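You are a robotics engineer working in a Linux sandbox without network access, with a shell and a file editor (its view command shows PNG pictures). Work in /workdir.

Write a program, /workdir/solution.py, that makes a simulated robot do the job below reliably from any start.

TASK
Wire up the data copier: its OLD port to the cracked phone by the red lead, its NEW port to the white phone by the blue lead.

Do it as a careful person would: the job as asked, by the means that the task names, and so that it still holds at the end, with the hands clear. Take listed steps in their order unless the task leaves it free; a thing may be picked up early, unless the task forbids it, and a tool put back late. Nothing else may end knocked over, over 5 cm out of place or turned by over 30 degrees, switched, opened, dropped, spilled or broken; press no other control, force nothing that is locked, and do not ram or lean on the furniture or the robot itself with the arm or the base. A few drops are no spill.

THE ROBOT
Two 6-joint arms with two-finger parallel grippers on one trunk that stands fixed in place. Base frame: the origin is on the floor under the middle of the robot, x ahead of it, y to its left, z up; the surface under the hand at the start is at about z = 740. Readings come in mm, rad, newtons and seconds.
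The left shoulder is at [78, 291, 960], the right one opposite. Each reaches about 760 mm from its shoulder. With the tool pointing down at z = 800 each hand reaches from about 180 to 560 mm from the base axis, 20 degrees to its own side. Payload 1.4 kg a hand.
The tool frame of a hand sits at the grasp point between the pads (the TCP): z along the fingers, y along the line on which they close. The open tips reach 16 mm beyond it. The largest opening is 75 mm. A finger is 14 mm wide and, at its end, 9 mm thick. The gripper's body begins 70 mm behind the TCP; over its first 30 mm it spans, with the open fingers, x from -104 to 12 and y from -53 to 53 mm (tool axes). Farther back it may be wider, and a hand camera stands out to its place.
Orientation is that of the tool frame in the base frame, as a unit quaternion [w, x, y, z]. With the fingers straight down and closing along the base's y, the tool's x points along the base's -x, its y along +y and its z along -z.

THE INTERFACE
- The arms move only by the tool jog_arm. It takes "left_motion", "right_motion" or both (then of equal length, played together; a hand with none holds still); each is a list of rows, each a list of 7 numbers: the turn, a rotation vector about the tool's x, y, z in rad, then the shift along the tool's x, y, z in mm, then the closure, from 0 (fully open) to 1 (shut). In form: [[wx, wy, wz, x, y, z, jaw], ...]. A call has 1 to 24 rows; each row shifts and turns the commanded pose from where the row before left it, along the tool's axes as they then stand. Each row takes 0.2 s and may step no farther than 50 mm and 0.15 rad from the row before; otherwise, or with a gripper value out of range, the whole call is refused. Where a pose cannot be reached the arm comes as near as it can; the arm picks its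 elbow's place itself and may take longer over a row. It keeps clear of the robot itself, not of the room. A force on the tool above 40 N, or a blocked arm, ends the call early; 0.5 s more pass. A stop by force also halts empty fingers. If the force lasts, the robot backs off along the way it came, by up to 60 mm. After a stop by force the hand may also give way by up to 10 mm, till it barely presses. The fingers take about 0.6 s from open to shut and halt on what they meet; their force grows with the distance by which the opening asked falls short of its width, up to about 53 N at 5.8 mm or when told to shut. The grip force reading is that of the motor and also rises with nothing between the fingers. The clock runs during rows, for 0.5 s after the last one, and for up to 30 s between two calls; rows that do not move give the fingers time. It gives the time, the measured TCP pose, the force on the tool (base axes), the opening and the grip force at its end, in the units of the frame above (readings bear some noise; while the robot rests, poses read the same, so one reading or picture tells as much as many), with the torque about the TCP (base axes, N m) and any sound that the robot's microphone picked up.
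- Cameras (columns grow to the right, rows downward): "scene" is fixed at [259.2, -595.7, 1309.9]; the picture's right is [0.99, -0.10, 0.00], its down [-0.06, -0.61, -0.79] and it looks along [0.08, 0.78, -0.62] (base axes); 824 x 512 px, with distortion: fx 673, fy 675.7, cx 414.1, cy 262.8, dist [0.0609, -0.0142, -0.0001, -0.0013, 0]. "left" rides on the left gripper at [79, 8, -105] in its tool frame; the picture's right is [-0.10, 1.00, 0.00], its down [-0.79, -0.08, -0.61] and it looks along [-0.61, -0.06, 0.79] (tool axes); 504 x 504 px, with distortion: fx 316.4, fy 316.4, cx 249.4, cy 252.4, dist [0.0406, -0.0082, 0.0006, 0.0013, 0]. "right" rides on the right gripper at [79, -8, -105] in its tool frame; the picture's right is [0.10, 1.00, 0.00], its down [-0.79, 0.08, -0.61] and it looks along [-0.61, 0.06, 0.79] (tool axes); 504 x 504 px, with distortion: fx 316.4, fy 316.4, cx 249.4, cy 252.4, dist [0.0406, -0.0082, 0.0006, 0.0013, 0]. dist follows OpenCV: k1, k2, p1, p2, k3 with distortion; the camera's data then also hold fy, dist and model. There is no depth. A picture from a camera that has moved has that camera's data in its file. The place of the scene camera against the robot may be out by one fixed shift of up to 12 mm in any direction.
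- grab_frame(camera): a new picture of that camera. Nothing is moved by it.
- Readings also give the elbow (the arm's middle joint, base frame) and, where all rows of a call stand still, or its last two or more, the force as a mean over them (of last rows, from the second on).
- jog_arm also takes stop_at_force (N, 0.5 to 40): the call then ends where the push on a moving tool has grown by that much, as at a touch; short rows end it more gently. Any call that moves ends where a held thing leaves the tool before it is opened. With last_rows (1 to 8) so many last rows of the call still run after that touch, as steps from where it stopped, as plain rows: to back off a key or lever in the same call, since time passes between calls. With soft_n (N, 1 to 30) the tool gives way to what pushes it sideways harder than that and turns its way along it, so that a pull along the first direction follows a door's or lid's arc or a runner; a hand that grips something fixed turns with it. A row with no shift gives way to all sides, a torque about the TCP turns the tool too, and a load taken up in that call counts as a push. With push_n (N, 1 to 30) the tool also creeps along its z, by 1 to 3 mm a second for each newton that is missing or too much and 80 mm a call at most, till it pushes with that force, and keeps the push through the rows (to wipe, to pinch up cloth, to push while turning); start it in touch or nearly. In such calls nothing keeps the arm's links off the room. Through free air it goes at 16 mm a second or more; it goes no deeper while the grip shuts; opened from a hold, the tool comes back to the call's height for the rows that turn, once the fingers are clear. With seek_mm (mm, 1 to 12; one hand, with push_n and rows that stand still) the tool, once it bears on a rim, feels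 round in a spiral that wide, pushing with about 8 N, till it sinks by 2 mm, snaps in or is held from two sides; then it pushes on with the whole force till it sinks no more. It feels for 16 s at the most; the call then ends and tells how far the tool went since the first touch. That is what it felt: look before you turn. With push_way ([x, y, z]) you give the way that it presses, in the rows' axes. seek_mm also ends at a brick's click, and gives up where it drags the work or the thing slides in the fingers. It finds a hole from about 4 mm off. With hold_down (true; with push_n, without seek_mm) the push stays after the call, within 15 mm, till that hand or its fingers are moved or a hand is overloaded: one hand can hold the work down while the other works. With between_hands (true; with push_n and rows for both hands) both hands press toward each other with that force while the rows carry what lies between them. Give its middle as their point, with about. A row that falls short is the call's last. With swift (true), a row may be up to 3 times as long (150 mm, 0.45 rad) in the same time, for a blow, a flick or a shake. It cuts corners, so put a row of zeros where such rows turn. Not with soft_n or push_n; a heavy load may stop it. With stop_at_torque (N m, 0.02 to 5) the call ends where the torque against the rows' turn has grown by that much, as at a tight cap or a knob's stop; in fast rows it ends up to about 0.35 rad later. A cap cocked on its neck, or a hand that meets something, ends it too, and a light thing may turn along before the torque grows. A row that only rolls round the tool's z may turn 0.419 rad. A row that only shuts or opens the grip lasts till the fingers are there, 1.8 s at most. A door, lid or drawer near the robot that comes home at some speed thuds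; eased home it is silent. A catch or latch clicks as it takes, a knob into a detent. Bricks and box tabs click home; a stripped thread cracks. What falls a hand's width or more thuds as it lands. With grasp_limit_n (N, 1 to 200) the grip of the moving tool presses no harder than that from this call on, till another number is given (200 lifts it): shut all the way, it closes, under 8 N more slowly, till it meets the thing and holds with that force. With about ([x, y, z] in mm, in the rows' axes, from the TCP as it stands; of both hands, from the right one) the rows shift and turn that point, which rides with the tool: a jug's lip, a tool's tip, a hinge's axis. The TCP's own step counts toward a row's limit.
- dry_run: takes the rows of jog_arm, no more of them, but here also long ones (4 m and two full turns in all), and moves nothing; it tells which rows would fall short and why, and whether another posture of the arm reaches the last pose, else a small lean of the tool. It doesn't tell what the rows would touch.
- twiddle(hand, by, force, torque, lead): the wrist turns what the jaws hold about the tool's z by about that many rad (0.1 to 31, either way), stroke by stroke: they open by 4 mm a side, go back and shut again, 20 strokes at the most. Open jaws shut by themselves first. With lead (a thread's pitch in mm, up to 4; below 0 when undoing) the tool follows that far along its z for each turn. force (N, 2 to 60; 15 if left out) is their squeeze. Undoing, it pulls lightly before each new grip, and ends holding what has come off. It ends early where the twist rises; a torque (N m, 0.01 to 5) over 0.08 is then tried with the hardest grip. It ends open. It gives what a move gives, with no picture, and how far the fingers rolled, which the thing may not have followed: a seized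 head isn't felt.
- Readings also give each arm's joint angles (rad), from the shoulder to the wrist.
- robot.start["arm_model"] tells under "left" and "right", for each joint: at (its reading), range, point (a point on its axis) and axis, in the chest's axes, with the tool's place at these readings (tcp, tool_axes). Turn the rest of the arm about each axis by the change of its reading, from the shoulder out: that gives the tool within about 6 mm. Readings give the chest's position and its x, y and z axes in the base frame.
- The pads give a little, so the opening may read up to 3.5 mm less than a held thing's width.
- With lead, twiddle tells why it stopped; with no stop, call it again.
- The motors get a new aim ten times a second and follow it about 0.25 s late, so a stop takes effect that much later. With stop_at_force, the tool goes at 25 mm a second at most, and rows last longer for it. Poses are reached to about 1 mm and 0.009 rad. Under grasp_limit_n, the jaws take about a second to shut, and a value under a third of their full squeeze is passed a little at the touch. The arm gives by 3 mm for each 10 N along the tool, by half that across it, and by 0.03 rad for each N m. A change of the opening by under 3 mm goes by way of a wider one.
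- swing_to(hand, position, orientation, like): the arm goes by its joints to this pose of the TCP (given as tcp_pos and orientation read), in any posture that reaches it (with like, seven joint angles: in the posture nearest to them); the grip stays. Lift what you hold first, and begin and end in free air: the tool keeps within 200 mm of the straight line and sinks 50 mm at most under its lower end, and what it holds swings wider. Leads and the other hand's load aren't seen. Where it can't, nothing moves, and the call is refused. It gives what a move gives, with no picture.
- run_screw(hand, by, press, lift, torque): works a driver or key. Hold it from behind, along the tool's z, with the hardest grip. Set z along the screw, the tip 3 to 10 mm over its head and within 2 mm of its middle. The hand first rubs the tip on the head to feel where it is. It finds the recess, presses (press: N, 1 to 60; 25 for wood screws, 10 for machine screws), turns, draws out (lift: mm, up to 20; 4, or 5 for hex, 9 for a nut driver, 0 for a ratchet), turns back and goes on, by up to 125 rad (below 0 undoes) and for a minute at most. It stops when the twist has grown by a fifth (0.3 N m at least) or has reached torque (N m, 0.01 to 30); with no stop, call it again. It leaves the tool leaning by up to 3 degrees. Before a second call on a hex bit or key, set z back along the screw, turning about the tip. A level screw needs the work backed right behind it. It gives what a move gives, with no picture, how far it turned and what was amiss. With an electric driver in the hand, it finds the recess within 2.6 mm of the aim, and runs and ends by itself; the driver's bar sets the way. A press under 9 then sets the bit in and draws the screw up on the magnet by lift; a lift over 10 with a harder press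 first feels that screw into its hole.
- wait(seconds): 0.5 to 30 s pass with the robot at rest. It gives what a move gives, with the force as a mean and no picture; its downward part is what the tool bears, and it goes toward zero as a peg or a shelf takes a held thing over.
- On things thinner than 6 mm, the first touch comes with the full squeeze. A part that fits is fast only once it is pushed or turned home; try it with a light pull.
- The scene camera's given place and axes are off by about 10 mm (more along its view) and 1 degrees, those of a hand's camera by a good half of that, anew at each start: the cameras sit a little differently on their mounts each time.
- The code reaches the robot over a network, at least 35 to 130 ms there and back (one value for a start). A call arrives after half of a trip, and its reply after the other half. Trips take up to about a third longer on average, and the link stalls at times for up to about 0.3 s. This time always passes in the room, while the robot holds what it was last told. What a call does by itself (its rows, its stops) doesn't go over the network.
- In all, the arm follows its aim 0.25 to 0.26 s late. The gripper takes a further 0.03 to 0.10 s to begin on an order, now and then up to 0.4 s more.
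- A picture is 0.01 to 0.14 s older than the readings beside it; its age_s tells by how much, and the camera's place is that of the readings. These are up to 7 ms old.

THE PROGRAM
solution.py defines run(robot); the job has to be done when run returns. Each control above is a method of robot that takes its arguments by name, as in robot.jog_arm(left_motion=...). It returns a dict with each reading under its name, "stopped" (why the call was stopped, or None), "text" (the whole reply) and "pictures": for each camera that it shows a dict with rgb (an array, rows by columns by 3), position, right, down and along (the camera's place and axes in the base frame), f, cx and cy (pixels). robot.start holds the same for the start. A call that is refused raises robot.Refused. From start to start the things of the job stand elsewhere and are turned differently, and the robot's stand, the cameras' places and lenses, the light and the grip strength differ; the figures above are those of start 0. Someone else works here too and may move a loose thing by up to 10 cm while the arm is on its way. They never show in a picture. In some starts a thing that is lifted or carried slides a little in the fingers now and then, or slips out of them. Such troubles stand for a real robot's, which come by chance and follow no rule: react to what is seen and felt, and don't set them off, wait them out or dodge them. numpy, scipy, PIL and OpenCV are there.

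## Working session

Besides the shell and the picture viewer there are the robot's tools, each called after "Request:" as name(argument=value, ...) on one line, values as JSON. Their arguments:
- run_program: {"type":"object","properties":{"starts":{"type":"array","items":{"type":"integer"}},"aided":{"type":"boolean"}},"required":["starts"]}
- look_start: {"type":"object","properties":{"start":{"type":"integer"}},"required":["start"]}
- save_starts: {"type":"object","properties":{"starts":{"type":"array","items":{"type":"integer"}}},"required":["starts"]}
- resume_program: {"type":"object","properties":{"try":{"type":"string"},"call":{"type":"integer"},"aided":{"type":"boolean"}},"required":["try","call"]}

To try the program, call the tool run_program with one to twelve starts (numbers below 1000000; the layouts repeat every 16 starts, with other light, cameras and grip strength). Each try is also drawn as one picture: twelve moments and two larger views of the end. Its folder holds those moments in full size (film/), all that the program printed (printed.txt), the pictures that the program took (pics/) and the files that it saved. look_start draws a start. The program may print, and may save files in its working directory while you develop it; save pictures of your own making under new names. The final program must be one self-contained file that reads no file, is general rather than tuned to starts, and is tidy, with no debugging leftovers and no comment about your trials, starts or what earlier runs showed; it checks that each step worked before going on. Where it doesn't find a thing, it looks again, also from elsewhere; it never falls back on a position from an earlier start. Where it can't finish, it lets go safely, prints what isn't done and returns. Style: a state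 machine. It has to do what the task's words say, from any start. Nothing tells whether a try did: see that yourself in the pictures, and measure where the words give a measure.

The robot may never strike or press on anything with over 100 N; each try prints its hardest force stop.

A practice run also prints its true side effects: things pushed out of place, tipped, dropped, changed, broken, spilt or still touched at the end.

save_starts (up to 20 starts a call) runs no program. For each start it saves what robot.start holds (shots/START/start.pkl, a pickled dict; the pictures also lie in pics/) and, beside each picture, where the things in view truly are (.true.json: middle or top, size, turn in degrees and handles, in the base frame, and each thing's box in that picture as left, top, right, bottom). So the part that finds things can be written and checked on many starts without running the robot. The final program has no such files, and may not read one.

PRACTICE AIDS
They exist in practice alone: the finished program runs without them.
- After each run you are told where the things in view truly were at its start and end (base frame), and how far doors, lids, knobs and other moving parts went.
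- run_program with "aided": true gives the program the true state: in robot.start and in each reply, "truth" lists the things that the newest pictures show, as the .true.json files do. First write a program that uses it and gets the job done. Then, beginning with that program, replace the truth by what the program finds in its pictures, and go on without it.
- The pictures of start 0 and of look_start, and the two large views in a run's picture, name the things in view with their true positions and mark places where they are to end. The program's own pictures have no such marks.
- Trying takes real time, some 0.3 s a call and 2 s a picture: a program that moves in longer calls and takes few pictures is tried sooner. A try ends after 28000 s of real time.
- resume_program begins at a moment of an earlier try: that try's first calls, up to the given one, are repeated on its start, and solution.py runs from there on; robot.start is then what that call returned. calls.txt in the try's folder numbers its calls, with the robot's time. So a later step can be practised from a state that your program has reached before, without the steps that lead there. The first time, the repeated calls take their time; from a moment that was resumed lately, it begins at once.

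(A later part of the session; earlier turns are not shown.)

```bash
cd /workdir && ls && ls runs runs/005_start0 && cat runs/005_start0/dev.txt && cat runs/005_start0/calls.txt | head -80
```

```text
arm.py
ba.py
ba2.py
cal0.py
crops.py
dev.py
e1.py
e1r.py
explib.py
geo.py
mk.sh
models.py
mont.py
pics
plot.py
rig.py
runs
shapes.py
shots
show.py
solution.py
start0
t1.py
t2.py
t3.py
t4.py
t5.py
t6.py
t7.py
tmp
vis.py
world.py
runs:
002_start0
003_start0
004_start0
004_start13
005_start0

runs/005_start0:
calls.txt
dev.txt
film
film.png
log.pkl
pics
printed.txt
solution.py
c3 p1 hand {'hand': (126, 0.45)} [-2.89  2.07  4.73 -0.05 -0.28  0.07]
c3 p1 copier (481, 0.86) [ 435.38 -100.14  740.  ] -47.12414353585821
c3 p1 {'copier': (481, 0.86), 'cracked phone': (147, 0.93), 'white phone': (268, 0.87)} [ 435.23 -100.38  740.  ]
c3 p1 wide red plug (40, 0.96) [389.26  20.87 744.48] -152.36251489994945 [ 0.27 -0.15] true ([395.0, 28.0, 744.0], -151.0, 90, [740.0, 749.0])
c5 p2 {'copier': (334, 0.86), 'cracked phone': (224, 0.95), 'white phone': (200, 0.84)} [-11.26   3.39  -2.01   0.7   -0.4    0.29]
c5 p2 wide red plug (56, 0.96) [388.6   20.86 744.34] -152.89379836923956 [ 0.31 -0.88] true ([395.0, 28.0, 744.0], -151.0, 90, [740.0, 749.0])
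c7 p3 {'copier': (190, 1.0), 'cracked phone': (104, 0.81), 'white phone': (120, 0.82)} [-1.2   1.   -1.66 -0.01 -0.09 -0.44]
c7 p3 wide red plug (49, 0.94) [388.27  21.2  744.36] -152.7833636709941 [ 0.05 -0.63] true ([395.0, 28.0, 744.0], -151.0, 90, [740.0, 749.0])
c9 p4 down {'copier': (100, 1.0), 'cracked phone': (75, 0.92), 'white phone': (32, 0.58)} [-0.08  1.74 -0.21 -0.03 -0.11 -0.36] 0.2201772780367719 [-0.9, 0.2, 2.3]
c10 p4 shut 15.7 52.6 [-0.4, -0.5, 1.9]
c10 p4 held [-10.6   -0.    20.48] 28.47
c11 p5   held (31, 0.78) [-10.61  -1.62  20.64] 28.52 world [388.48  21.43 744.84] [-151.67    0.09   -0.19] true ([395.0, 28.0, 745.0], -151.0, 90, [740.0, 749.0])
c13 p6   held (32, 0.82) [-10.85  -1.74  20.97] 28.62 world [385.44  23.37 767.35] [-151.74    0.74   -0.64] true ([392.0, 30.0, 767.0], -151.0, 89, [763.0, 772.0])
c15 p7   held (24, 0.96) [-10.91  -1.75  21.16] 28.85 world [425.52 -39.54 776.8 ] [-136.9     0.02   -0.28] true ([433.0, -32.0, 777.0], -136.0, 90, [772.0, 781.0])
c15 p7 -25 (512, 0.92) rel [-26.1    2.19  -2.01  -0.27   0.02  -0.17] F [-3.5, 3.5, 0.5] 15.7
c17 p8   held (16, 0.94) [-10.98  -1.76  21.23] 28.71 world [435.33 -48.62 776.67] [-136.71   -0.35   -0.36] true ([443.0, -41.0, 777.0], -135.0, 91, [772.0, 782.0])
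c17 p8 -12 (597, 0.9) rel [-12.76   3.14  -1.98  -0.35  -0.35   0.03] F [-0.9, 1.9, 1.3] 15.7
c19 p9   held (15, 0.93) [-10.98  -1.73  21.28] 29.03 world [437.73 -54.33 776.84] [-136.91    0.01   -0.15] true ([446.0, -46.0, 777.0], -136.0, 91, [772.0, 782.0])
c19 p9 -6 (640, 0.9) rel [-6.93  0.85 -1.96 -0.15  0.01 -0.19] F [-0.5, 0.8, -0.3] 15.7
c20 p9 ['t: 35.3', 'the left tool went since the first touch: [4.7, -4.7, 6.1]']
c21 p10   held (10, 0.8) [-12.11  -1.66  20.62] 29.13 world [446.59 -63.98 783.38] [-136.77   14.59   -0.37] true ([455.0, -55.0, 783.0], -135.0, 80, [774.0, 792.0])
c21 p10 pushed (674, 0.86) rel [ 5.08  0.61 -1.47 -0.38 14.59  0.08] F [-8.9, 9.5, 4.2] 15.7
c24 p11 released {'wide red plug': (11, 1.0)} ([454.0, -55.0, 781.0], -135.0, 84, [774.0, 788.0])
c27 p13 small red plug (14, 0.67) [531.44  64.2  743.96] 61.52578185626646 [-0.11  0.01] true ([538.0, 79.0, 744.0], -149.0, 90, [740.0, 748.0])
c29 p14 {'copier': (369, 0.4), 'cracked phone': (56, 0.04), 'white phone': (160, 0.71)} [-45.67  64.51 -28.94 -33.42  14.65 -52.71]
c29 p14 small red plug (0, 0.0) [418.64 -93.09 744.  ] -135.0 [0. 0.] true ([538.0, 79.0, 744.0], -149.0, 90, [740.0, 748.0])
c31 p15 {'copier': (0, 0.0), 'cracked phone': (144, 0.15), 'white phone': (0, 0.0)} [-155.04  104.04  -38.06  -10.75  -12.99  -17.88]
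1 2.5 s jog_arm
2 4.2 s jog_arm
3 4.3 s grab_frame
4 7.1 s jog_arm
5 7.1 s grab_frame
6 9.7 s jog_arm
7 9.7 s grab_frame
8 11.7 s jog_arm
9 11.8 s grab_frame
10 14.1 s jog_arm
11 14.1 s grab_frame
12 16.0 s jog_arm
13 16.1 s grab_frame
14 17.9 s jog_arm
15 18.0 s grab_frame
16 19.2 s jog_arm
17 19.3 s grab_frame
18 20.7 s jog_arm
19 20.7 s grab_frame
20 35.3 s jog_arm
21 35.4 s grab_frame
22 37.2 s jog_arm
23 39.6 s jog_arm
24 39.6 s grab_frame
25 41.6 s jog_arm
26 41.6 s grab_frame
27 42.0 s grab_frame
28 45.6 s jog_arm
29 45.7 s grab_frame
30 50.5 s jog_arm
31 50.5 s grab_frame
```

```bash
cd /workdir && cat vis.py models.py arm.py
```

```text
import numpy as np, cv2
from scipy.spatial import ConvexHull
from scipy.spatial.transform import Rotation as Rot

TABLE_Z = 740.0

def rotation(vector):
    return cv2.Rodrigues(np.asarray(vector, float))[0]

def rotvec(matrix):
    return Rot.from_matrix(matrix).as_rotvec()

def frame(position=(0, 0, 0), axes=np.eye(3)):
    pose = np.eye(4)
    pose[:3, :3], pose[:3, 3] = axes, position
    return pose

def inverse(pose):
    return frame(-pose[:3, :3].T @ pose[:3, 3], pose[:3, :3].T)

def apply(pose, points):
    return np.asarray(points, float) @ pose[:3, :3].T + pose[:3, 3]

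def nudge(pose, step):
    """The pose shifted by step[:3] and turned by step[3:], both in its own axes."""
    return pose @ frame(step[:3], rotation(step[3:]))

def offset(pose, other):
    """The step that nudges pose into other."""
    between = inverse(pose) @ other
    return np.r_[between[:3, 3], rotvec(between[:3, :3])]

def level(x, y, z, yaw):
    return frame((x, y, z), rotation((0, 0, yaw)))

def yaw_of(pose):
    return float(np.arctan2(pose[1, 0], pose[0, 0]))

TABLE, UNKNOWN, METAL, BLACK, SCREEN, WHITE, RED, BLUE, FINGER, IGNORE = range(10)

def contrast_table():
    """For each pair of finishes, the mix of R, G and B that is higher on the first."""
    mix = np.zeros((10, 10, 3))
    def rule(firsts, seconds, weights):
        for a in firsts:
            for b in seconds:
                mix[a, b], mix[b, a] = weights, np.negative(weights)
    grey = (1 / 3, 1 / 3, 1 / 3)
    rule([WHITE, METAL], [BLACK, FINGER], grey)
    rule([WHITE], [SCREEN], grey)
    rule([UNKNOWN], [FINGER], grey)
    rule([TABLE], [METAL, WHITE, SCREEN], (-0.8, 1.3, -0.5))
    rule([TABLE], [BLACK, FINGER], (-0.5, 1.2, -0.2))
    rule([RED], [TABLE, UNKNOWN, METAL, BLACK, SCREEN, WHITE, FINGER, BLUE], (0.6, -0.4, -0.2))
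    rule([BLUE], [TABLE, UNKNOWN, METAL, BLACK, SCREEN, WHITE, FINGER], (-0.4, -0.35, 0.75))
    return mix

CONTRAST = contrast_table()

def box(xs, ys, zs, corner=0.0, bevel=0.0, upright=2):
    """Vertices of a box, its edges along one axis rounded by corner, the others by bevel."""
    spans = np.sort(np.array([xs, ys, zs], float), axis=1)
    a, b = [axis for axis in range(3) if axis != upright]
    arc = np.linspace(0, np.pi / 2, 4 if corner > 3 else 3 if corner else 1)
    levels = [(bevel, 0), (0.29 * bevel, 0.29 * bevel), (0, bevel)] if bevel else [(0, 0)]
    points = []
    for inset, drop in levels:
        for height in (spans[upright, 0] + drop, spans[upright, 1] - drop):
            for i, j in ((0, 0), (0, 1), (1, 0), (1, 1)):
                for angle in arc:
                    point = np.full(3, height)
                    point[a] = spans[a, i] + (1 - 2 * i) * (corner - (corner - inset) * np.cos(angle))
                    point[b] = spans[b, j] + (1 - 2 * j) * (corner - (corner - inset) * np.sin(angle))
                    points.append(point)
    return np.array(points)

class Solid:
    def __init__(self, vertices, finish, weight=1.0):
        self.vertices, self.finish, self.weight = np.asarray(vertices, float), finish, weight
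        self.planes = np.unique(ConvexHull(self.vertices).equations.round(5), axis=0)

class Picture:
    def __init__(self, shot):
        lens = np.array([[shot['f'], 0, shot['cx']], [0, shot.get('fy', shot['f']), shot['cy']], [0, 0, 1.]])
        self.focal, self.centre = lens[[0, 1], [0, 1]], lens[:2, 2]
        self.size = np.array(shot['rgb'].shape[1::-1])
        maps = cv2.initUndistortRectifyMap(lens, np.asarray(shot.get('dist', [0] * 5), float), None, lens, tuple(self.size), cv2.CV_32FC1)
        self.rgb = cv2.remap(np.asarray(shot['rgb'], np.float32), *maps, cv2.INTER_CUBIC, borderMode=cv2.BORDER_REPLICATE)
        self.rgb = cv2.GaussianBlur(self.rgb, (0, 0), 0.6)
        self.told = frame(shot['position'], Rot.from_matrix(np.array([shot['right'], shot['down'], shot['along']], float).T).as_matrix())
        red, green, blue = cv2.split(self.rgb)
        self.masks = {RED: (red > 1.65 * green + 8) & (red > 1.65 * blue + 8), BLUE: (blue > 1.5 * red + 8) & (blue > 1.22 * green + 6)}
    def project(self, points):
        return points[:, :2] / points[:, 2:] * self.focal + self.centre
    def rays(self, pixels):
        pixels = np.asarray(pixels, float).reshape(-1, 2)
        return np.c_[(pixels - self.centre) / self.focal, np.ones(len(pixels))]
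    def sample(self, pixels):
        pixels = pixels.astype(np.float32)
        return cv2.remap(self.rgb, pixels[..., 0], pixels[..., 1], cv2.INTER_LINEAR, borderMode=cv2.BORDER_REPLICATE)

def cast(picture, camera, things, pixels):
    """What each pixel shows: the index of the thing and of its solid, its finish and its depth."""
    rays = picture.rays(pixels)
    sink = -(rays @ camera[2, :3])
    depth = np.where(sink > 0.02, (camera[2, 3] - TABLE_Z + 0.3) / np.maximum(sink, 0.02), 1e5)
    finish = np.where(depth < 1e5, TABLE, UNKNOWN)
    owner = np.full((len(rays), 2), -1)
    for t, (solids, pose) in enumerate(things):
        to_thing = inverse(pose) @ camera
        to_camera, ways = inverse(to_thing), rays @ to_thing[:3, :3].T
        for s, solid in enumerate(solids):
            corners = apply(to_camera, solid.vertices)
            near = np.arange(len(rays))
            if corners[:, 2].max() < 1: continue
            if corners[:, 2].min() > 1:
                outline = picture.project(corners)
                near = np.flatnonzero(((pixels >= outline.min(0)) & (pixels <= outline.max(0))).all(1))
            slope = ways[near] @ solid.planes[:, :3].T
            reach = -(solid.planes[:, :3] @ to_thing[:3, 3] + solid.planes[:, 3]) / np.where(slope == 0, 1e-9, slope)
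            enter, leave = np.where(slope < 0, reach, 0).max(1), np.where(slope >= 0, reach, 1e6).min(1)
            hit = (enter <= leave) & (enter < depth[near])
            depth[near[hit]], finish[near[hit]], owner[near[hit]] = enter[hit], solid.finish, (t, s)
    return owner, finish, depth

def outline_points(picture, camera, things, wanted, spacing=3.0):
    """Points on the visible outlines of the wanted things, with the contrast that each should show."""
    found = []
    for t in wanted:
        solids, pose = things[t]
        to_camera = inverse(camera) @ pose
        for s, solid in enumerate(solids):
            corners = apply(to_camera, solid.vertices)
            if not solid.weight or corners[:, 2].min() < 15:
                continue
            flat = picture.project(corners)
            ring = cv2.convexHull(flat.astype(np.float32), returnPoints=False).ravel()
            after = np.roll(ring, -1)
            sides = flat[after] - flat[ring]
            lengths = np.maximum(np.linalg.norm(sides, axis=1), 1e-6)
            ends = np.cumsum(lengths)
            marks = np.arange(spacing / 2, min(ends[-1], 4000), spacing)
            k = np.searchsorted(ends, marks)
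            share = 1 - (ends[k] - marks) / lengths[k]
            z0, z1 = corners[ring[k], 2], corners[after[k], 2]
            share = (share * z0 / (share * z0 + (1 - share) * z1))[:, None]
            local = solid.vertices[ring[k]] * (1 - share) + solid.vertices[after[k]] * share
            normal = np.c_[sides[k, 1], -sides[k, 0]] / lengths[k, None]
            found.append(np.c_[local, picture.project(apply(to_camera, local)), normal, np.tile([t, s, solid.weight], (len(k), 1)), ring[k], after[k], share])
    found = np.vstack(found) if found else np.zeros((0, 13))
    found = found[((found[:, 3:5] > 4) & (found[:, 3:5] < picture.size - 5)).all(1)]
    pixel, normal, n = found[:, 3:5], found[:, 5:7], len(found)
    along = normal[:, ::-1] * (1, -1)
    probes = [pixel - 0.3 * normal, pixel + 0.3 * normal, pixel + 0.3 * normal + 1.5 * along, pixel + 0.3 * normal - 1.5 * along, pixel + 3 * normal, pixel - 3 * normal]
    owner, finish, depth = cast(picture, camera, things, np.vstack(probes))
    owner, finish, depth = owner.reshape(6, n, 2), finish.reshape(6, n), depth.reshape(6, n)
    finish[(finish == TABLE) & (depth > depth[0] + 260)] = UNKNOWN
    mix = CONTRAST[finish[0], finish[1]]
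    keep = (owner[0] == found[:, 7:9]).all(1) & mix.any(1) & (finish[2] == finish[1]) & (finish[3] == finish[1])
    keep &= ~((owner[1:, :, 0] != owner[0, :, 0]) & (owner[1:, :, 0] >= 0) & (depth[1:] < depth[0] - 3)).any(0)
    for colour, mask in picture.masks.items():
        stray = cv2.dilate(mask.astype(np.uint8), np.ones((5, 5), np.uint8))[pixel[:, 1].round().astype(int), pixel[:, 0].round().astype(int)] > 0
        keep &= ~stray | (finish == colour).any(0)
    found = found[keep]
    return dict(local=found[:, :3], pixel=found[:, 3:5], normal=found[:, 5:7], thing=found[:, 7].astype(int), solid=found[:, 8].astype(int), weight=found[:, 9], mix=mix[keep], bary=found[:, 10:13])

def find_edges(picture, points, reach):
    """For each outline point, how far along its normal the edge lies, and how sure that is."""
    steps = np.arange(-reach - 1, reach + 1.01, 0.5)
    normal = points['normal']
    line = points['pixel'][:, None] + steps[None, :, None] * normal[:, None]
    along = (normal[:, ::-1] * (1, -1))[:, None]
    colours = (picture.sample(line) + picture.sample(line + along) + picture.sample(line - along)) / 3
    profile = np.einsum('nkc,nc->nk', colours, points['mix'])
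    fall, steps = profile[:, :-2] - profile[:, 2:], steps[1:-1]
    peak = (fall[:, 1:-1] >= fall[:, :-2]) & (fall[:, 1:-1] > fall[:, 2:])
    score = np.where(peak, np.clip(fall[:, 1:-1], 0, 25), 0) * np.exp(-(steps[1:-1] / reach) ** 2)
    k, n = score.argmax(1) + 1, np.arange(len(fall))
    before, top, after = fall[n, k - 1], fall[n, k], fall[n, k + 1]
    shift = steps[k] + 0.25 * (before - after) / np.minimum(before - 2 * top + after, -1e-6)
    sure = np.where(score.max(1) > 0, np.clip((top - 2.0) / 6.0, 0, 1), 0)
    return np.where(sure > 0, shift, 0), sure

def edge_slopes(picture, points_in_camera, normal):
    """How the edge's place along its normal changes as the point moves in the camera's axes."""
    x, y, z = points_in_camera.T
    n = normal * picture.focal
    return np.c_[n[:, 0] / z, n[:, 1] / z, -(n[:, 0] * x + n[:, 1] * y) / z ** 2]

def best_shift(picture, points, reach):
    """The shift in the picture at which the outline fits best."""
    smooth = cv2.GaussianBlur(picture.rgb, (0, 0), 1.2)
    gx, gy = cv2.Sobel(smooth, -1, 1, 0, scale=0.125), cv2.Sobel(smooth, -1, 0, 1, scale=0.125)
    r = int(reach)
    gx, gy = [cv2.copyMakeBorder(g, r, r, r, r, cv2.BORDER_CONSTANT) for g in (gx, gy)]
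    total = np.zeros((2 * r + 1, 2 * r + 1), np.float32)
    for (u, v), (nx, ny), mix in zip(points['pixel'].round().astype(int), points['normal'].astype(np.float32), points['mix'].astype(np.float32)):
        window = np.s_[v:v + 2 * r + 1, u:u + 2 * r + 1]
        dx, dy = gx[window] @ mix, gy[window] @ mix
        total += np.clip(-(dx * nx + dy * ny) - np.abs(dx * ny - dy * nx), 0, 5)
    v, u = np.unravel_index(total.argmax(), total.shape)
    return np.array([u - r, v - r]), total.max() / (5 * max(len(points['pixel']), 1))
from vis import *

def span(middle, half):
    return middle - half, middle + half

def copier_solids():
    """Origin: on the table under the middle of the port face; x points into the device."""
    solids = [Solid(box((0, 88.8), span(0, 64.8), (0, 59.9), 1.5, 1.5), BLACK, 0.5),
              Solid(box((-0.05, 0), span(0, 63.4), (2.0, 58.6)), WHITE)]
    for y, colour in ((32, RED), (-32, BLUE)):
        solids += [Solid(box((-0.1, 0), span(y, 25.0), (21.1, 56.6), 2.8, upright=0), colour),
                   Solid(box((-0.15, 0), span(y, 22.9), (23.2, 54.5), 1.5, upright=0), WHITE),
                   Solid(box((-0.2, 0), span(y, 6.7), span(38.8, 2.9)), BLACK, 3),
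                   Solid(box((-0.2, 0), span(y, 15), (3.5, 20.2)), IGNORE, 0),
                   Solid(box((3.7, 29.3), span(y, 24.7), (59.9, 60), 2.5), colour)]
    return solids

def phone_solids(finish):
    """A phone in its holder. Origin: on the table under its port; x points into the phone."""
    solids = [Solid(box((6.5, 153.6), span(0, 45.5), (0, 6.2)), METAL, 0.3),
              Solid(box((14.5, 140), span(0, 29.5), (6.2, 27.2)), BLACK),
              Solid(box((0, 155.5), span(0, 37.8), (27.2, 40.6), 9.9, 1.5), finish),
              Solid(box((3.8, 149.8), span(0, 34.1), (40.6, 40.7)), SCREEN)]
    if finish == BLACK:
        solids += [Solid(box((-0.1, 0), span(0, 5.8), span(33.7, 3.0)), WHITE, 3),
                   Solid(box((-0.2, 0), span(0, 4.3), span(33.7, 1.3)), BLACK, 3)]
    else:
        solids += [Solid(box((-0.2, 0), span(0, 5.0), span(33.7, 1.85)), BLACK, 5)]
    for side in (1, -1):
        solids += [Solid(box((66.3, 104.8), (side * 38.2, side * 44.7), (6.2, 37.3)), BLACK),
                   Solid(box((69.4, 91.3), (side * 45.5, side * 67.7), (0, 3.2)), METAL)]
    return solids

class PlugKind:
    def __init__(self, length, width, height, shell_length, shell_width, shell_height):
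        self.length, self.width, self.height = length, width, height
        self.shell_length, self.shell_width, self.shell_height = shell_length, shell_width, shell_height

WIDE = PlugKind(30, 17, 9, 10, 12, 4.5)
SMALL = PlugKind(26, 13, 8, 8, 8.3, 2.6)

def plug_solids(kind, colour):
    """Origin: the middle of the shoulder between body and metal shell; x points to the tip."""
    turn = np.arange(10) * np.pi / 5
    def rod(x0, r0, x1, r1):
        return np.vstack([np.c_[np.full(10, x), r * np.cos(turn), r * np.sin(turn)] for x, r in ((x0, r0), (x1, r1))])
    return [Solid(box((-kind.length, 0), span(0, kind.width / 2), span(0, kind.height / 2), 2.4, 2.4, upright=0), colour),
            Solid(box((0, kind.shell_length), span(0, kind.shell_width / 2), span(0, kind.shell_height / 2)), METAL, 0.3),
            Solid(rod(-kind.length, 3.3, -kind.length - 8, 2.5), colour, 0.5),
            Solid(rod(-kind.length - 8, 2.6, -kind.length - 14, 3.0), colour, 0)]

FINGER_SECTIONS = [(16, 7, -5.3, 2.7), (-11, 7, -26, 7.4), (-55, 7, -57, 25.2), (-58, 7, -104, 25)]

def hand_solids(opening):
    """The fingers, from sections (z, rear x, front x, thickness), and the gripper's body, in the tool frame."""
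    solids = [Solid(box((-104, 12), (-65, 65), (-110, -55)), IGNORE, 0)]
    for side in (1, -1):
        for i in range(3):
            corners = [(x, side * (opening / 2 + y), z) for z, rear, front, thick in FINGER_SECTIONS[i:i + 2]
                       for x in (rear, front) for y in (0, thick)]
            solids.append(Solid(corners, FINGER, (1, 0.3, 0)[i]))
    return solids
from vis import *
class Chain:
    """Forward and inverse kinematics of one arm."""
    def __init__(self, start, side):
        model = start['arm_model'][side]
        self.live = [i for i, (low, high) in enumerate(model['range']) if high > low]
        chest = frame(start['chest position'], Rot.from_matrix(np.array(start['chest axes'], float).T).as_matrix())
        self.points = apply(chest, np.array(model['point'])[self.live])
        self.axes = np.array(model['axis'])[self.live] @ chest[:3, :3].T
        self.axes /= np.linalg.norm(self.axes, axis=1)[:, None]
        self.zero = np.array(model['at'])[self.live]
        self.limits = np.array(model['range'])[self.live]
        self.tool = chest @ frame(model['tcp'], Rot.from_matrix(np.array(model['tool_axes'], float).T).as_matrix())
    def walk(self, joints):
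        moved, points, axes = np.eye(4), [], []
        for point, axis, angle in zip(self.points, self.axes, joints - self.zero):
            points.append(apply(moved, point))
            axes.append(moved[:3, :3] @ axis)
            turn = rotation(axis * angle)
            moved = moved @ frame(point - turn @ point, turn)
        return moved @ self.tool, np.array(points), np.array(axes)
    def pose(self, joints):
        return self.walk(joints)[0]
    def jacobian(self, joints):
        """The tool's pose and its motion, in its own axes, for each joint's turn."""
        tool, points, axes = self.walk(joints)
        return tool, np.hstack([np.cross(axes, tool[:3, 3] - points) @ tool[:3, :3], axes @ tool[:3, :3]]).T
    def solve(self, target, guess):
        joints, scale = np.array(guess, float), np.array([1, 1, 1, 200, 200, 200])
        for _ in range(60):
            tool, slopes = self.jacobian(joints)
            error, slopes = offset(tool, target) * scale, slopes * scale[:, None]
            if np.abs(error).max() < 1e-3:
                break
            step = np.linalg.solve(slopes.T @ slopes + 25 * np.eye(6), slopes.T @ error)
            joints += step * min(1, 0.3 / np.abs(step).max())
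        return joints, float(np.abs(error).max())
```

```bash
cd /workdir && cat world.py rig.py
```

```text
from vis import *
from models import *
from arm import *
import copy

DEGREE = np.pi / 180

def spread(mm, degrees):
    """Standard deviations of a pose, from one or three numbers each for shift and turn."""
    return np.r_[np.broadcast_to(mm, 3), np.broadcast_to(degrees, 3) * DEGREE]

def carry_over(pose):
    """Turns a small step of a frame into the step of another that sits at pose within it."""
    back = inverse(pose)
    matrix = np.kron(np.eye(2), back[:3, :3])
    matrix[:3, 3:] = np.cross(back[:3, 3], back[:3, :3].T).T
    return matrix

DEVICES = ('copier', 'cracked phone', 'white phone')
PLUGS = {'wide red plug': (WIDE, RED), 'small red plug': (SMALL, RED),
         'wide blue plug': (WIDE, BLUE), 'small blue plug': (SMALL, BLUE)}
SOLIDS = {'copier': copier_solids(), 'cracked phone': phone_solids(BLACK), 'white phone': phone_solids(WHITE),
          **{name: plug_solids(*look) for name, look in PLUGS.items()}}
BLOCKS = {name: np.s_[6 * i:6 * i + 6] for i, name in enumerate(('joints', 'base', 'play', 'mount', *SOLIDS))}
PLAY = spread(1.2, 0.25)

class World:
    """One Kalman filter over the arm's errors, the camera's mount and the poses of the things."""
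    def __init__(self, chain, mount):
        self.chain, self.held = chain, None
        self.joint_error, self.joints, self.opening = np.zeros(6), chain.zero, 75.0
        self.shoulder = frame(chain.points[0])
        self.poses = {'base': self.shoulder, 'play': np.eye(4), 'mount': mount}
        self.doubt = np.eye(6 * len(BLOCKS))
        for name, sigma in (('joints', spread(2.5 * DEGREE, 2.5)), ('base', spread(8, 1.5)), ('play', PLAY), ('mount', spread((4, 4, 6), 0.6))):
            self.forget(name, sigma)

    def copy(self):
        twin = copy.copy(self)
        twin.poses, twin.doubt = dict(self.poses), self.doubt.copy()
        return twin

    def forget(self, name, sigma):
        self.doubt[BLOCKS[name]] = self.doubt[:, BLOCKS[name]] = 0
        self.loosen(name, sigma)

    def loosen(self, name, sigma):
        self.doubt[BLOCKS[name], BLOCKS[name]] += np.diag(sigma ** 2)

    def place(self, name, pose, sigma):
        self.poses[name] = pose
        self.forget(name, sigma)

    def follow(self, joints, opening):
        """Takes in new readings; the farther the arm went, the less its last play tells."""
        kept = 0.9 * np.exp(-np.abs(joints - self.joints).max() / 0.3)
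        self.joints, self.opening = joints, opening
        self.poses['play'] = nudge(np.eye(4), kept * offset(np.eye(4), self.poses['play']))
        self.doubt[BLOCKS['play']] *= kept
        self.doubt[:, BLOCKS['play']] *= kept
        self.loosen('play', PLAY * np.sqrt(1 - kept ** 2))

    def stand(self):
        return self.poses['base'] @ inverse(self.shoulder)

    def tool(self, joints=None):
        joints = self.joints if joints is None else joints
        return self.stand() @ self.chain.pose(joints + self.joint_error) @ self.poses['play']

    def camera(self):
        return self.tool() @ self.poses['mount']

    def pose(self, name):
        return self.tool() @ self.poses[name] if name == self.held else self.poses[name]

    def joints_for(self, tool, guess=None):
        """The joint readings at which the tool truly has this pose, and how far it misses."""
        guess = self.joints if guess is None else guess
        joints, miss = self.chain.solve(inverse(self.stand()) @ tool @ inverse(self.poses['play']), guess + self.joint_error)
        return joints - self.joint_error, miss

    def scene(self):
        names = [name for name in SOLIDS if name in self.poses]
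        return names + ['hand'], [(SOLIDS[name], self.pose(name)) for name in names] + [(hand_solids(self.opening), self.tool())]

    def outline(self, picture, wanted, spacing=3.0):
        names, things = self.scene()
        points = outline_points(picture, self.camera(), things, [names.index(name) for name in wanted if name in names], spacing)
        points['name'] = np.array(names)[points['thing']]
        return points

    def slopes(self, picture, points):
        """How each outline point moves along its normal with each number of the filter."""
        tool, to_camera = self.tool(), inverse(self.camera())
        by_tool = np.zeros((6, len(self.doubt)))
        by_tool[:, BLOCKS['joints']] = self.chain.jacobian(self.joints + self.joint_error)[1]
        by_tool[:, BLOCKS['base']] = carry_over(inverse(self.poses['base']) @ tool)
        by_tool[:, BLOCKS['play']] = np.eye(6)
        by_arm = carry_over(self.poses['mount']) @ by_tool
        slopes = np.zeros((len(points['name']), len(self.doubt)))
        for name in set(points['name']):
            mine = np.flatnonzero(points['name'] == name)
            pose = to_camera @ (tool if name == 'hand' else self.pose(name))
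            seen = apply(pose, points['local'][mine])
            slope = edge_slopes(picture, seen, points['normal'][mine])
            by_camera = -np.c_[slope, np.cross(seen, slope)]
            if name not in ('hand', self.held):
                slopes[mine] = by_camera @ by_arm
            slopes[mine, BLOCKS['mount']] = by_camera
            if name != 'hand':
                slope = slope @ pose[:3, :3]
                slopes[mine, BLOCKS[name]] = np.c_[slope, np.cross(points['local'][mine], slope)]
        return slopes

    def shift(self, step):
        self.joint_error = self.joint_error + step[BLOCKS['joints']]
        for name in self.poses:
            self.poses[name] = nudge(self.poses[name], step[BLOCKS[name]])

    def fit(self, picture, wanted, search=0, reaches=(5, 3, 2, 2)):
        """Fits the outlines of the wanted things to the picture; gives each one's (points, share that fits)."""
        prior, gone = np.linalg.inv(self.doubt), np.zeros(len(self.doubt))
        for reach in ([None] if search else []) + list(reaches):
            points = self.outline(picture, wanted, 3.0 if reach else 5.0)
            if len(points['name']) < 8:
                return {name: (0, 0.0) for name in wanted}
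            if reach:
                errors, sure = find_edges(picture, points, reach)
            else:
                errors, sure, reach = points['normal'] @ best_shift(picture, points, search)[0], 1.0, 10
            slopes, step = self.slopes(picture, points), np.zeros(len(gone))
            for turn in range(5):
                outlier = ((errors - slopes @ step) / (0.3 * reach)) ** 2 if turn else 0
                weights = points['weight'] * sure / (1 + outlier) / (0.5 * reach) ** 2
                knowledge = prior + slopes.T @ (slopes * weights[:, None])
                step = np.linalg.solve(knowledge, slopes.T @ (weights * errors) - prior @ gone)
            self.shift(step)
            gone += step
        self.doubt = np.linalg.inv(knowledge)
        fits = (np.abs(errors - slopes @ step) < 1.0) & (sure > 0.3)
        self.last = points, errors - slopes @ step, sure
        weight = {name: points['weight'] * (points['name'] == name) for name in wanted}
        return {name: (round(float(w.sum())), round(float(w @ fits / max(w.sum(), 1)), 2)) for name, w in weight.items()}

def on_height(picture, camera, pixels, z):
    """Where the rays through these pixels meet a level plane."""
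    ways = picture.rays(pixels) @ camera[:3, :3].T
    return camera[:3, 3] + ways * ((z - camera[2, 3]) / np.minimum(ways[:, 2], -1e-3))[:, None]

def copier_guesses(picture, camera):
    """Poses of the copier that would explain a red and a blue label side by side."""
    labels = {RED: [], BLUE: []}
    for colour, mask in picture.masks.items():
        mask = cv2.morphologyEx(mask.astype(np.uint8), cv2.MORPH_CLOSE, np.ones((3, 3), np.uint8))
        for ring in cv2.findContours(mask, cv2.RETR_EXTERNAL, cv2.CHAIN_APPROX_NONE)[0]:
            middle, sides, _ = cv2.minAreaRect(on_height(picture, camera, ring[:, 0], TABLE_Z + 60)[:, :2].astype(np.float32))
            if len(ring) > 12 and 12 < min(sides) < 55 and 25 < max(sides) < 85:
                labels[colour].append(np.array(middle))
    return [level(*(red + blue) / 2, TABLE_Z, np.arctan2(blue[0] - red[0], red[1] - blue[1])) @ frame((-16.5, 0, 0))
            for red in labels[RED] for blue in labels[BLUE] if 42 < np.linalg.norm(red - blue) < 90]

def silhouette(picture, pose, solids):
    """A mask of the pixels that these solids cover, at this pose in the camera's frame."""
    mask = np.zeros(picture.size[::-1], np.uint8)
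    for solid in solids:
        corners = apply(pose, solid.vertices)
        if corners[:, 2].min() > 5:
            cv2.fillConvexPoly(mask, cv2.convexHull((picture.project(corners) * 8).round().astype(np.int32)), 1, shift=3)
    return mask > 0

def plug_guesses(picture, world, name):
    """Poses on the table in which the plug would explain a thick patch of its colour, the best first."""
    (kind, colour), camera, solids = PLUGS[name], world.camera(), SOLIDS[name]
    mask = picture.masks[colour].copy()
    if 'copier' in world.poses:
        printed = [solid for solid in SOLIDS['copier'] if solid.finish in (RED, BLUE, IGNORE)]
        mask &= ~silhouette(picture, inverse(camera) @ world.poses['copier'], printed)
    depth = (on_height(picture, camera, np.c_[columns, rows], TABLE_Z + 5) - camera[:3, 3]) @ camera[:3, 2]
    thick = np.zeros(mask.shape, np.uint8)
    radius = cv2.distanceTransform(mask.astype(np.uint8), cv2.DIST_L2, 5)[rows, columns] * depth / picture.focal[0]
    thick[rows, columns] = (radius > 4.0) & (depth < 700)
    count, _, _, middles = cv2.connectedComponentsWithStats(cv2.dilate(thick, np.ones((3, 3), np.uint8)))
    guesses = []
    for middle in on_height(picture, camera, middles[1:count], TABLE_Z + kind.height / 2):
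        scored = []
        for yaw in np.arange(24) * np.pi / 12:
            pose = level(*middle, yaw) @ frame((kind.length / 2, 0, 0))
            body = silhouette(picture, inverse(camera) @ pose, solids[:1])
            tail = silhouette(picture, inverse(camera) @ pose, solids[2:]) & ~body
            shell = silhouette(picture, inverse(camera) @ pose, solids[1:2]) & ~body
            cover = [mask[part].sum() / (part.sum() + 3) for part in (body, tail, shell)]
            scored.append((cover[0] + 0.3 * cover[1] - 0.2 * cover[2], pose))
        guesses += sorted(scored, key=lambda guess: -guess[0])[:2]
    return [pose for score, pose in sorted(guesses, key=lambda guess: -guess[0])[:8] if score > 0.6]
from world import *

def told_pose(reply, side):
    w, x, y, z = reply[side + '_orientation']
    return frame(reply[side + '_tcp_pos'], Rot.from_quat([x, y, z, w]).as_matrix())

def leaning(position, yaw, tilt):
    """A tool pose with the fingers pointing down, leaning by tilt toward the direction yaw."""
    return frame(position, rotation((0, 0, yaw)) @ rotation((0, -tilt, 0)) @ np.diag([-1.0, 1, -1]))

def between(first, last, mm=40, rad=0.13):
    """Poses along the straight way from first to last, the last included."""
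    step = offset(first, last)
    count = int(max(1, np.ceil(np.linalg.norm(step[:3]) / mm), np.ceil(np.linalg.norm(step[3:]) / rad)))
    return [nudge(first, step * (i + 1) / count) for i in range(count)]

def rows_along(first, poses, jaw):
    steps = [offset(a, b) for a, b in zip([first] + poses, poses)]
    return [[*map(float, step[3:]), *map(float, step[:3]), float(jaw)] for step in steps]

class Hand:
    """The working arm: its moves are given as true poses, and its pictures update the world."""
    def __init__(self, robot, side):
        self.robot, self.side, self.jaw = robot, side, 0.0
        self.chain = Chain(robot.start, side)
        self.world = World(self.chain, inverse(told_pose(robot.start, side)) @ Picture(robot.start['pictures'][side]).told)
        self.note(robot.start)
        self.command = self.chain.pose(self.world.joints)

    def note(self, reply):
        self.reply = reply
        self.world.follow(np.array(reply[self.side + '_joint angles'])[self.chain.live], reply[self.side + '_width'])

    def jog(self, rows, **options):
        self.note(self.robot.jog_arm(**{self.side + '_motion': rows}, **options))
        return self.reply['stopped']

    def move(self, *targets, opening=None, mm=40, **options):
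        """Goes through these true poses in straight lines; gives the reason if it was stopped."""
        if opening is not None:
            self.jaw = 1 - opening / 75
        joints, poses = self.world.joints, [self.command]
        for target in targets:
            joints, _ = self.world.joints_for(target, joints)
            poses += between(poses[-1], self.chain.pose(joints), mm)
        rows = rows_along(poses[0], poses[1:], self.jaw)
        for i in range(0, len(rows), 24):
            if self.jog(rows[i:i + 24], **options):
                self.command = self.chain.pose(self.world.joints)
                return self.reply['stopped']
        self.command = poses[-1]

    def picture(self):
        return Picture(self.robot.grab_frame(camera=self.side)['pictures'][self.side])
```

```bash
cd /workdir && cat dev.py e1.py e1r.py show.py crops.py mk.sh
```

```text
import pickle
np.set_printoptions(precision=2,suppress=True,linewidth=200)
class Spy:
    def __init__(s,robot):
        s.r=robot;s.start=robot.start;s.Refused=robot.Refused;s.log=[('start',robot.start)];s.out=open('dev.txt','w');s.n=0;s.truth={}
    def __getattr__(s,name):
        def call(**k):
            r=getattr(s.r,name)(**k);r['args']=k;s.log.append((name,r));s.n+=bool(r.get('pictures'))
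            for t in r.get('truth',[]):s.truth[t['name']]=t
            return r
        return call
    def say(s,*a):
        print(f'c{len(s.log)-1} p{s.n}',*a,file=s.out,flush=True)
    def save(s,**k):
        pickle.dump(s.log,open('log.pkl','wb'));s.out.close()
def deg(v): return np.asarray(v)*[1,1,1,57.3,57.3,57.3]
LYING=spread((6,6,0.5),(2,2,12))
def survey(robot,hand):
    R=told_pose(robot.start,'right');robot.jog_arm(right_motion=rows_along(R,between(R,leaning((260,-450,1060),0,25*DEGREE)),0))
    for c in('right','scene','left'):
        p=Picture(robot.start['pictures'][c]);G=copier_guesses(p,p.told)
        if G:break
    O=G[0]
    hand.move(leaning(apply(O,(-110,0,215)),yaw_of(O),18*DEGREE))
    pic=hand.picture();w=hand.world
    robot.say('hand',w.fit(pic,['hand'],15),deg(offset(hand.world.poses['mount'],World(hand.chain,inverse(told_pose(robot.start,'left'))@Picture(robot.start['pictures']['left']).told).poses['mount'])))
    best=None
    for O in copier_guesses(pic,w.camera()):
        t=w.copy();t.place('copier',O,spread((30,30,.01),(.01,.01,6)));q=t.fit(pic,['copier'],10,(8,6,4,3,2,2))['copier']
        if best is None or q[1]>best[0][1]:best=q,t
    w=hand.world=best[1];O=w.poses['copier'];robot.say('copier',best[0],O[:3,3],yaw_of(O)/DEGREE)
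    for n,y in(('cracked phone',185),('white phone',-185)):w.place(n,w.poses['copier']@frame((0,y,0)),spread((3,3,.01),(.01,.01,1)))
    robot.say(w.fit(pic,DEVICES,6),w.poses['copier'][:3,3]);return pic
def look(robot,hand,search=8,extra=()):
    pic=hand.picture();w=hand.world
    for n in DEVICES:w.loosen(n,spread((.2,.2,0),(0,0,.05)))
    q=w.fit(pic,DEVICES,search);return pic,q
def find(robot,hand,pic,name):
    best=None
    w=hand.world;w.poses.pop(name,None)
    for P in plug_guesses(pic,w,name):
        t=w.copy();t.place(name,P,LYING);q=t.fit(pic,[name],0,(6,4,3,2,2))[name]
        if best is None or q[1]>best[0][1]:best=q,t
    hand.world=best[1];P=best[1].poses[name];k=PLUGS[name][0]
    robot.say(name,best[0],apply(P,((k.shell_length-k.length-8)/2,0,0)),yaw_of(P)/DEGREE-90,Rot.from_matrix(P[:3,:3]).as_euler('ZYX',degrees=True)[1:],'true',truth(robot,name))
def truth(robot,name):
    t=robot.truth.get(name);return t and(t['centre'],t.get('yaw'),t.get('tilt'),t.get('foot_top_z'))
def grasp(robot,hand,name,tilt,ahead=20):
    kind=PLUGS[name][0]
    def target(up):
        P=hand.world.poses[name];yaw=yaw_of(P);p=P[:3,3]-ahead*np.array([np.cos(yaw),np.sin(yaw),0]);p[2]=TABLE_Z+16*np.cos(tilt)+7*np.sin(tilt)+up
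        return leaning(p,yaw,tilt)
    for up in(60,18):
        hand.move(target(up),opening=38);pic,q=look(robot,hand);robot.say(q,deg(offset(target(up),hand.world.tool())));find(robot,hand,pic,name)
    hand.move(target(0),mm=6);pic,q=look(robot,hand);robot.say('down',q,deg(offset(target(0),hand.world.tool())),hand.world.tool()[2,3]-target(0)[2,3],hand.reply['left_contact_force'])
    hand.jaw=1;hand.jog([[0,0,0,0,0,0,1]]*2);robot.say('shut',hand.reply['left_width'],hand.reply['left_gripper_force'],hand.reply['left_contact_force'])
    w=hand.world;H=inverse(w.tool())@w.poses[name];w.held=name
    x=H[:3,0]*[1,0,1];x/=np.linalg.norm(x);y=np.array([0,1.,0]);H=frame(H[:3,3]*[1,0,1],np.c_[x,y,np.cross(x,y)]);w.place(name,H,spread((2,1,2),(1,4,1)))
    robot.say('held',H[:3,3],pitch(H))
    pic,q=look(robot,hand);held(robot,hand,pic)
    hand.move(frame((0,0,32))@w.tool(),mm=10);pic,q=look(robot,hand);held(robot,hand,pic)
def pitch(H):return np.degrees(np.arctan2(H[2,0],-H[0,0])).round(2)
def held(robot,hand,pic):
    w=hand.world;n=w.held;w.loosen(n,spread((.7,.1,.7),(.3,2,.3)));q=w.fit(pic,[n],0);H=w.poses[n];P=w.pose(n);k=PLUGS[n][0]
    robot.say('  held',q[n],H[:3,3],pitch(H),'world',apply(P,((k.shell_length-k.length-8)/2,0,0)),Rot.from_matrix(P[:3,:3]).as_euler('ZYX',degrees=True)-[90,0,0],'true',truth(robot,n))
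PORTS={'wide red plug':('copier',(0,32,38.8)),'wide blue plug':('copier',(0,-32,38.8)),'small red plug':('cracked phone',(0,0,33.7)),'small blue plug':('white phone',(0,0,33.7))}
def rel(hand):
    w=hand.world;n=w.held;d,p=PORTS[n];return offset(w.poses[d]@frame(p),w.pose(n)@frame((PLUGS[n][0].shell_length,0,0)))
def aim(hand,x,y=0,z=0):
    w=hand.world;n=w.held;d,p=PORTS[n];return w.poses[d]@frame(p)@frame((x-PLUGS[n][0].shell_length,y,z))@inverse(w.poses[n])
def see(robot,hand,tag,search=6):
    pic,q=look(robot,hand,search);held(robot,hand,pic);robot.say(tag,q[PORTS[hand.world.held][0]],'rel',deg(rel(hand)),'F',hand.reply['left_contact_force'],hand.reply['left_width'])
def push(robot,hand,**k):
    w=hand.world;way=(inverse(w.tool())@w.poses[PORTS[w.held][0]])[:3,0]
    hand.jog([[0,0,0,0,0,0,1]]*k.pop('n',10),push_way=[float(v) for v in way],**k);hand.command=hand.chain.pose(hand.world.joints)
    robot.say([l for l in hand.reply['text'].split('\n') if not l.startswith(('left','right','chest'))])
def release(robot,hand):
    w=hand.world;n=w.held;P=w.pose(n);hand.jaw=1-32/75;hand.jog([[0,0,0,0,0,0,hand.jaw]]*2);w.held=None;w.place(n,P,spread(1,2))
    hand.move(frame((0,0,60))@w.tool()@frame((0,0,-20)),mm=10);pic,q=look(robot,hand);robot.say('released',w.fit(pic,[n]),truth(robot,n))
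def run(robot):
    robot=Spy(robot)
    try:
        hand=Hand(robot,'left');pic=survey(robot,hand)
        for n in('wide red plug','small red plug'):
            find(robot,hand,pic,n)
            grasp(robot,hand,n,28*DEGREE)
            for x in(-25,-12,-6):
                hand.move(aim(hand,x),mm=20);see(robot,hand,x)
            push(robot,hand,push_n=15,seek_mm=4);see(robot,hand,'pushed')
            release(robot,hand)
            O=hand.world.poses['copier'];hand.move(leaning(apply(O,(-110,40,215)),yaw_of(O),18*DEGREE),opening=75);pic,q=look(robot,hand)
            robot.grab_frame(camera='scene')
    finally: robot.save()
import sys,pickle,cv2,numpy as np,glob
def pics(run,cam):
    L=pickle.load(open(glob.glob(f'/workdir/runs/{run}*')[0]+'/log.pkl','rb'))
    return [(i,t,r['pictures'][cam]) for i,(t,r) in enumerate(L) if cam in r.get('pictures',{})]
def sheet(ims,cols,out):
    while len(ims)%cols: ims.append(np.zeros_like(ims[0]))
    cv2.imwrite(out,np.vstack([np.hstack(ims[i:i+cols]) for i in range(0,len(ims),cols)]))
if __name__=='__main__':
    run,cam,sel=sys.argv[1:4]; cols=int(sys.argv[4]); sc=float(sys.argv[5]); crop=eval(sys.argv[6]) if len(sys.argv)>6 else None
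    P=pics(run,cam); ims=[]
    for k in eval(sel):
        if k>=len(P): continue
        i,t,p=P[k]; im=p['rgb'][:,:,::-1]
        if crop: im=im[crop[1]:crop[3],crop[0]:crop[2]]
        im=cv2.resize(im,None,fx=sc,fy=sc,interpolation=cv2.INTER_CUBIC if sc>1 else cv2.INTER_AREA)
        cv2.putText(im,f'{k} {t}',(5,20),0,.6,(0,255,255),2); ims.append(im)
    sheet(ims,cols,'/workdir/tmp/a.png')
import sys,cv2,numpy as np
from show import pics,sheet
def crops(items,w,h,sc,cols,cam='left'):
    ims=[];C={}
    for run,k,x,y in items:
        if run not in C: C[run]=pics(run,cam)
        im=C[run][k][2]['rgb'][:,:,::-1]
        im=cv2.copyMakeBorder(im,0,h,0,w,0)[y:y+h,x:x+w]
        im=(255*(im/255.)**0.75).astype(np.uint8)
        im=cv2.resize(im,None,fx=sc,fy=sc,interpolation=cv2.INTER_CUBIC)
        cv2.putText(im,f'{run}:{k} @{x},{y}',(5,18),0,.55,(0,255,255),1);ims.append(im)
    sheet(ims,cols,'/workdir/tmp/a.png')
if __name__=='__main__': crops(eval(sys.argv[1]),*map(int,sys.argv[2:6]))
#!/bin/bash
# usage: mk.sh files... -> solution.py
cat vis.py models.py arm.py world.py rig.py "$@" | grep -vE "^from (vis|models|arm|world|rig|plan|job) import" > solution.py; python3 -c "import solution"
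```

```bash
cd /workdir && python3 show.py 005 left "range(1,15)" 4 0.8
```

```text
(no output)
```

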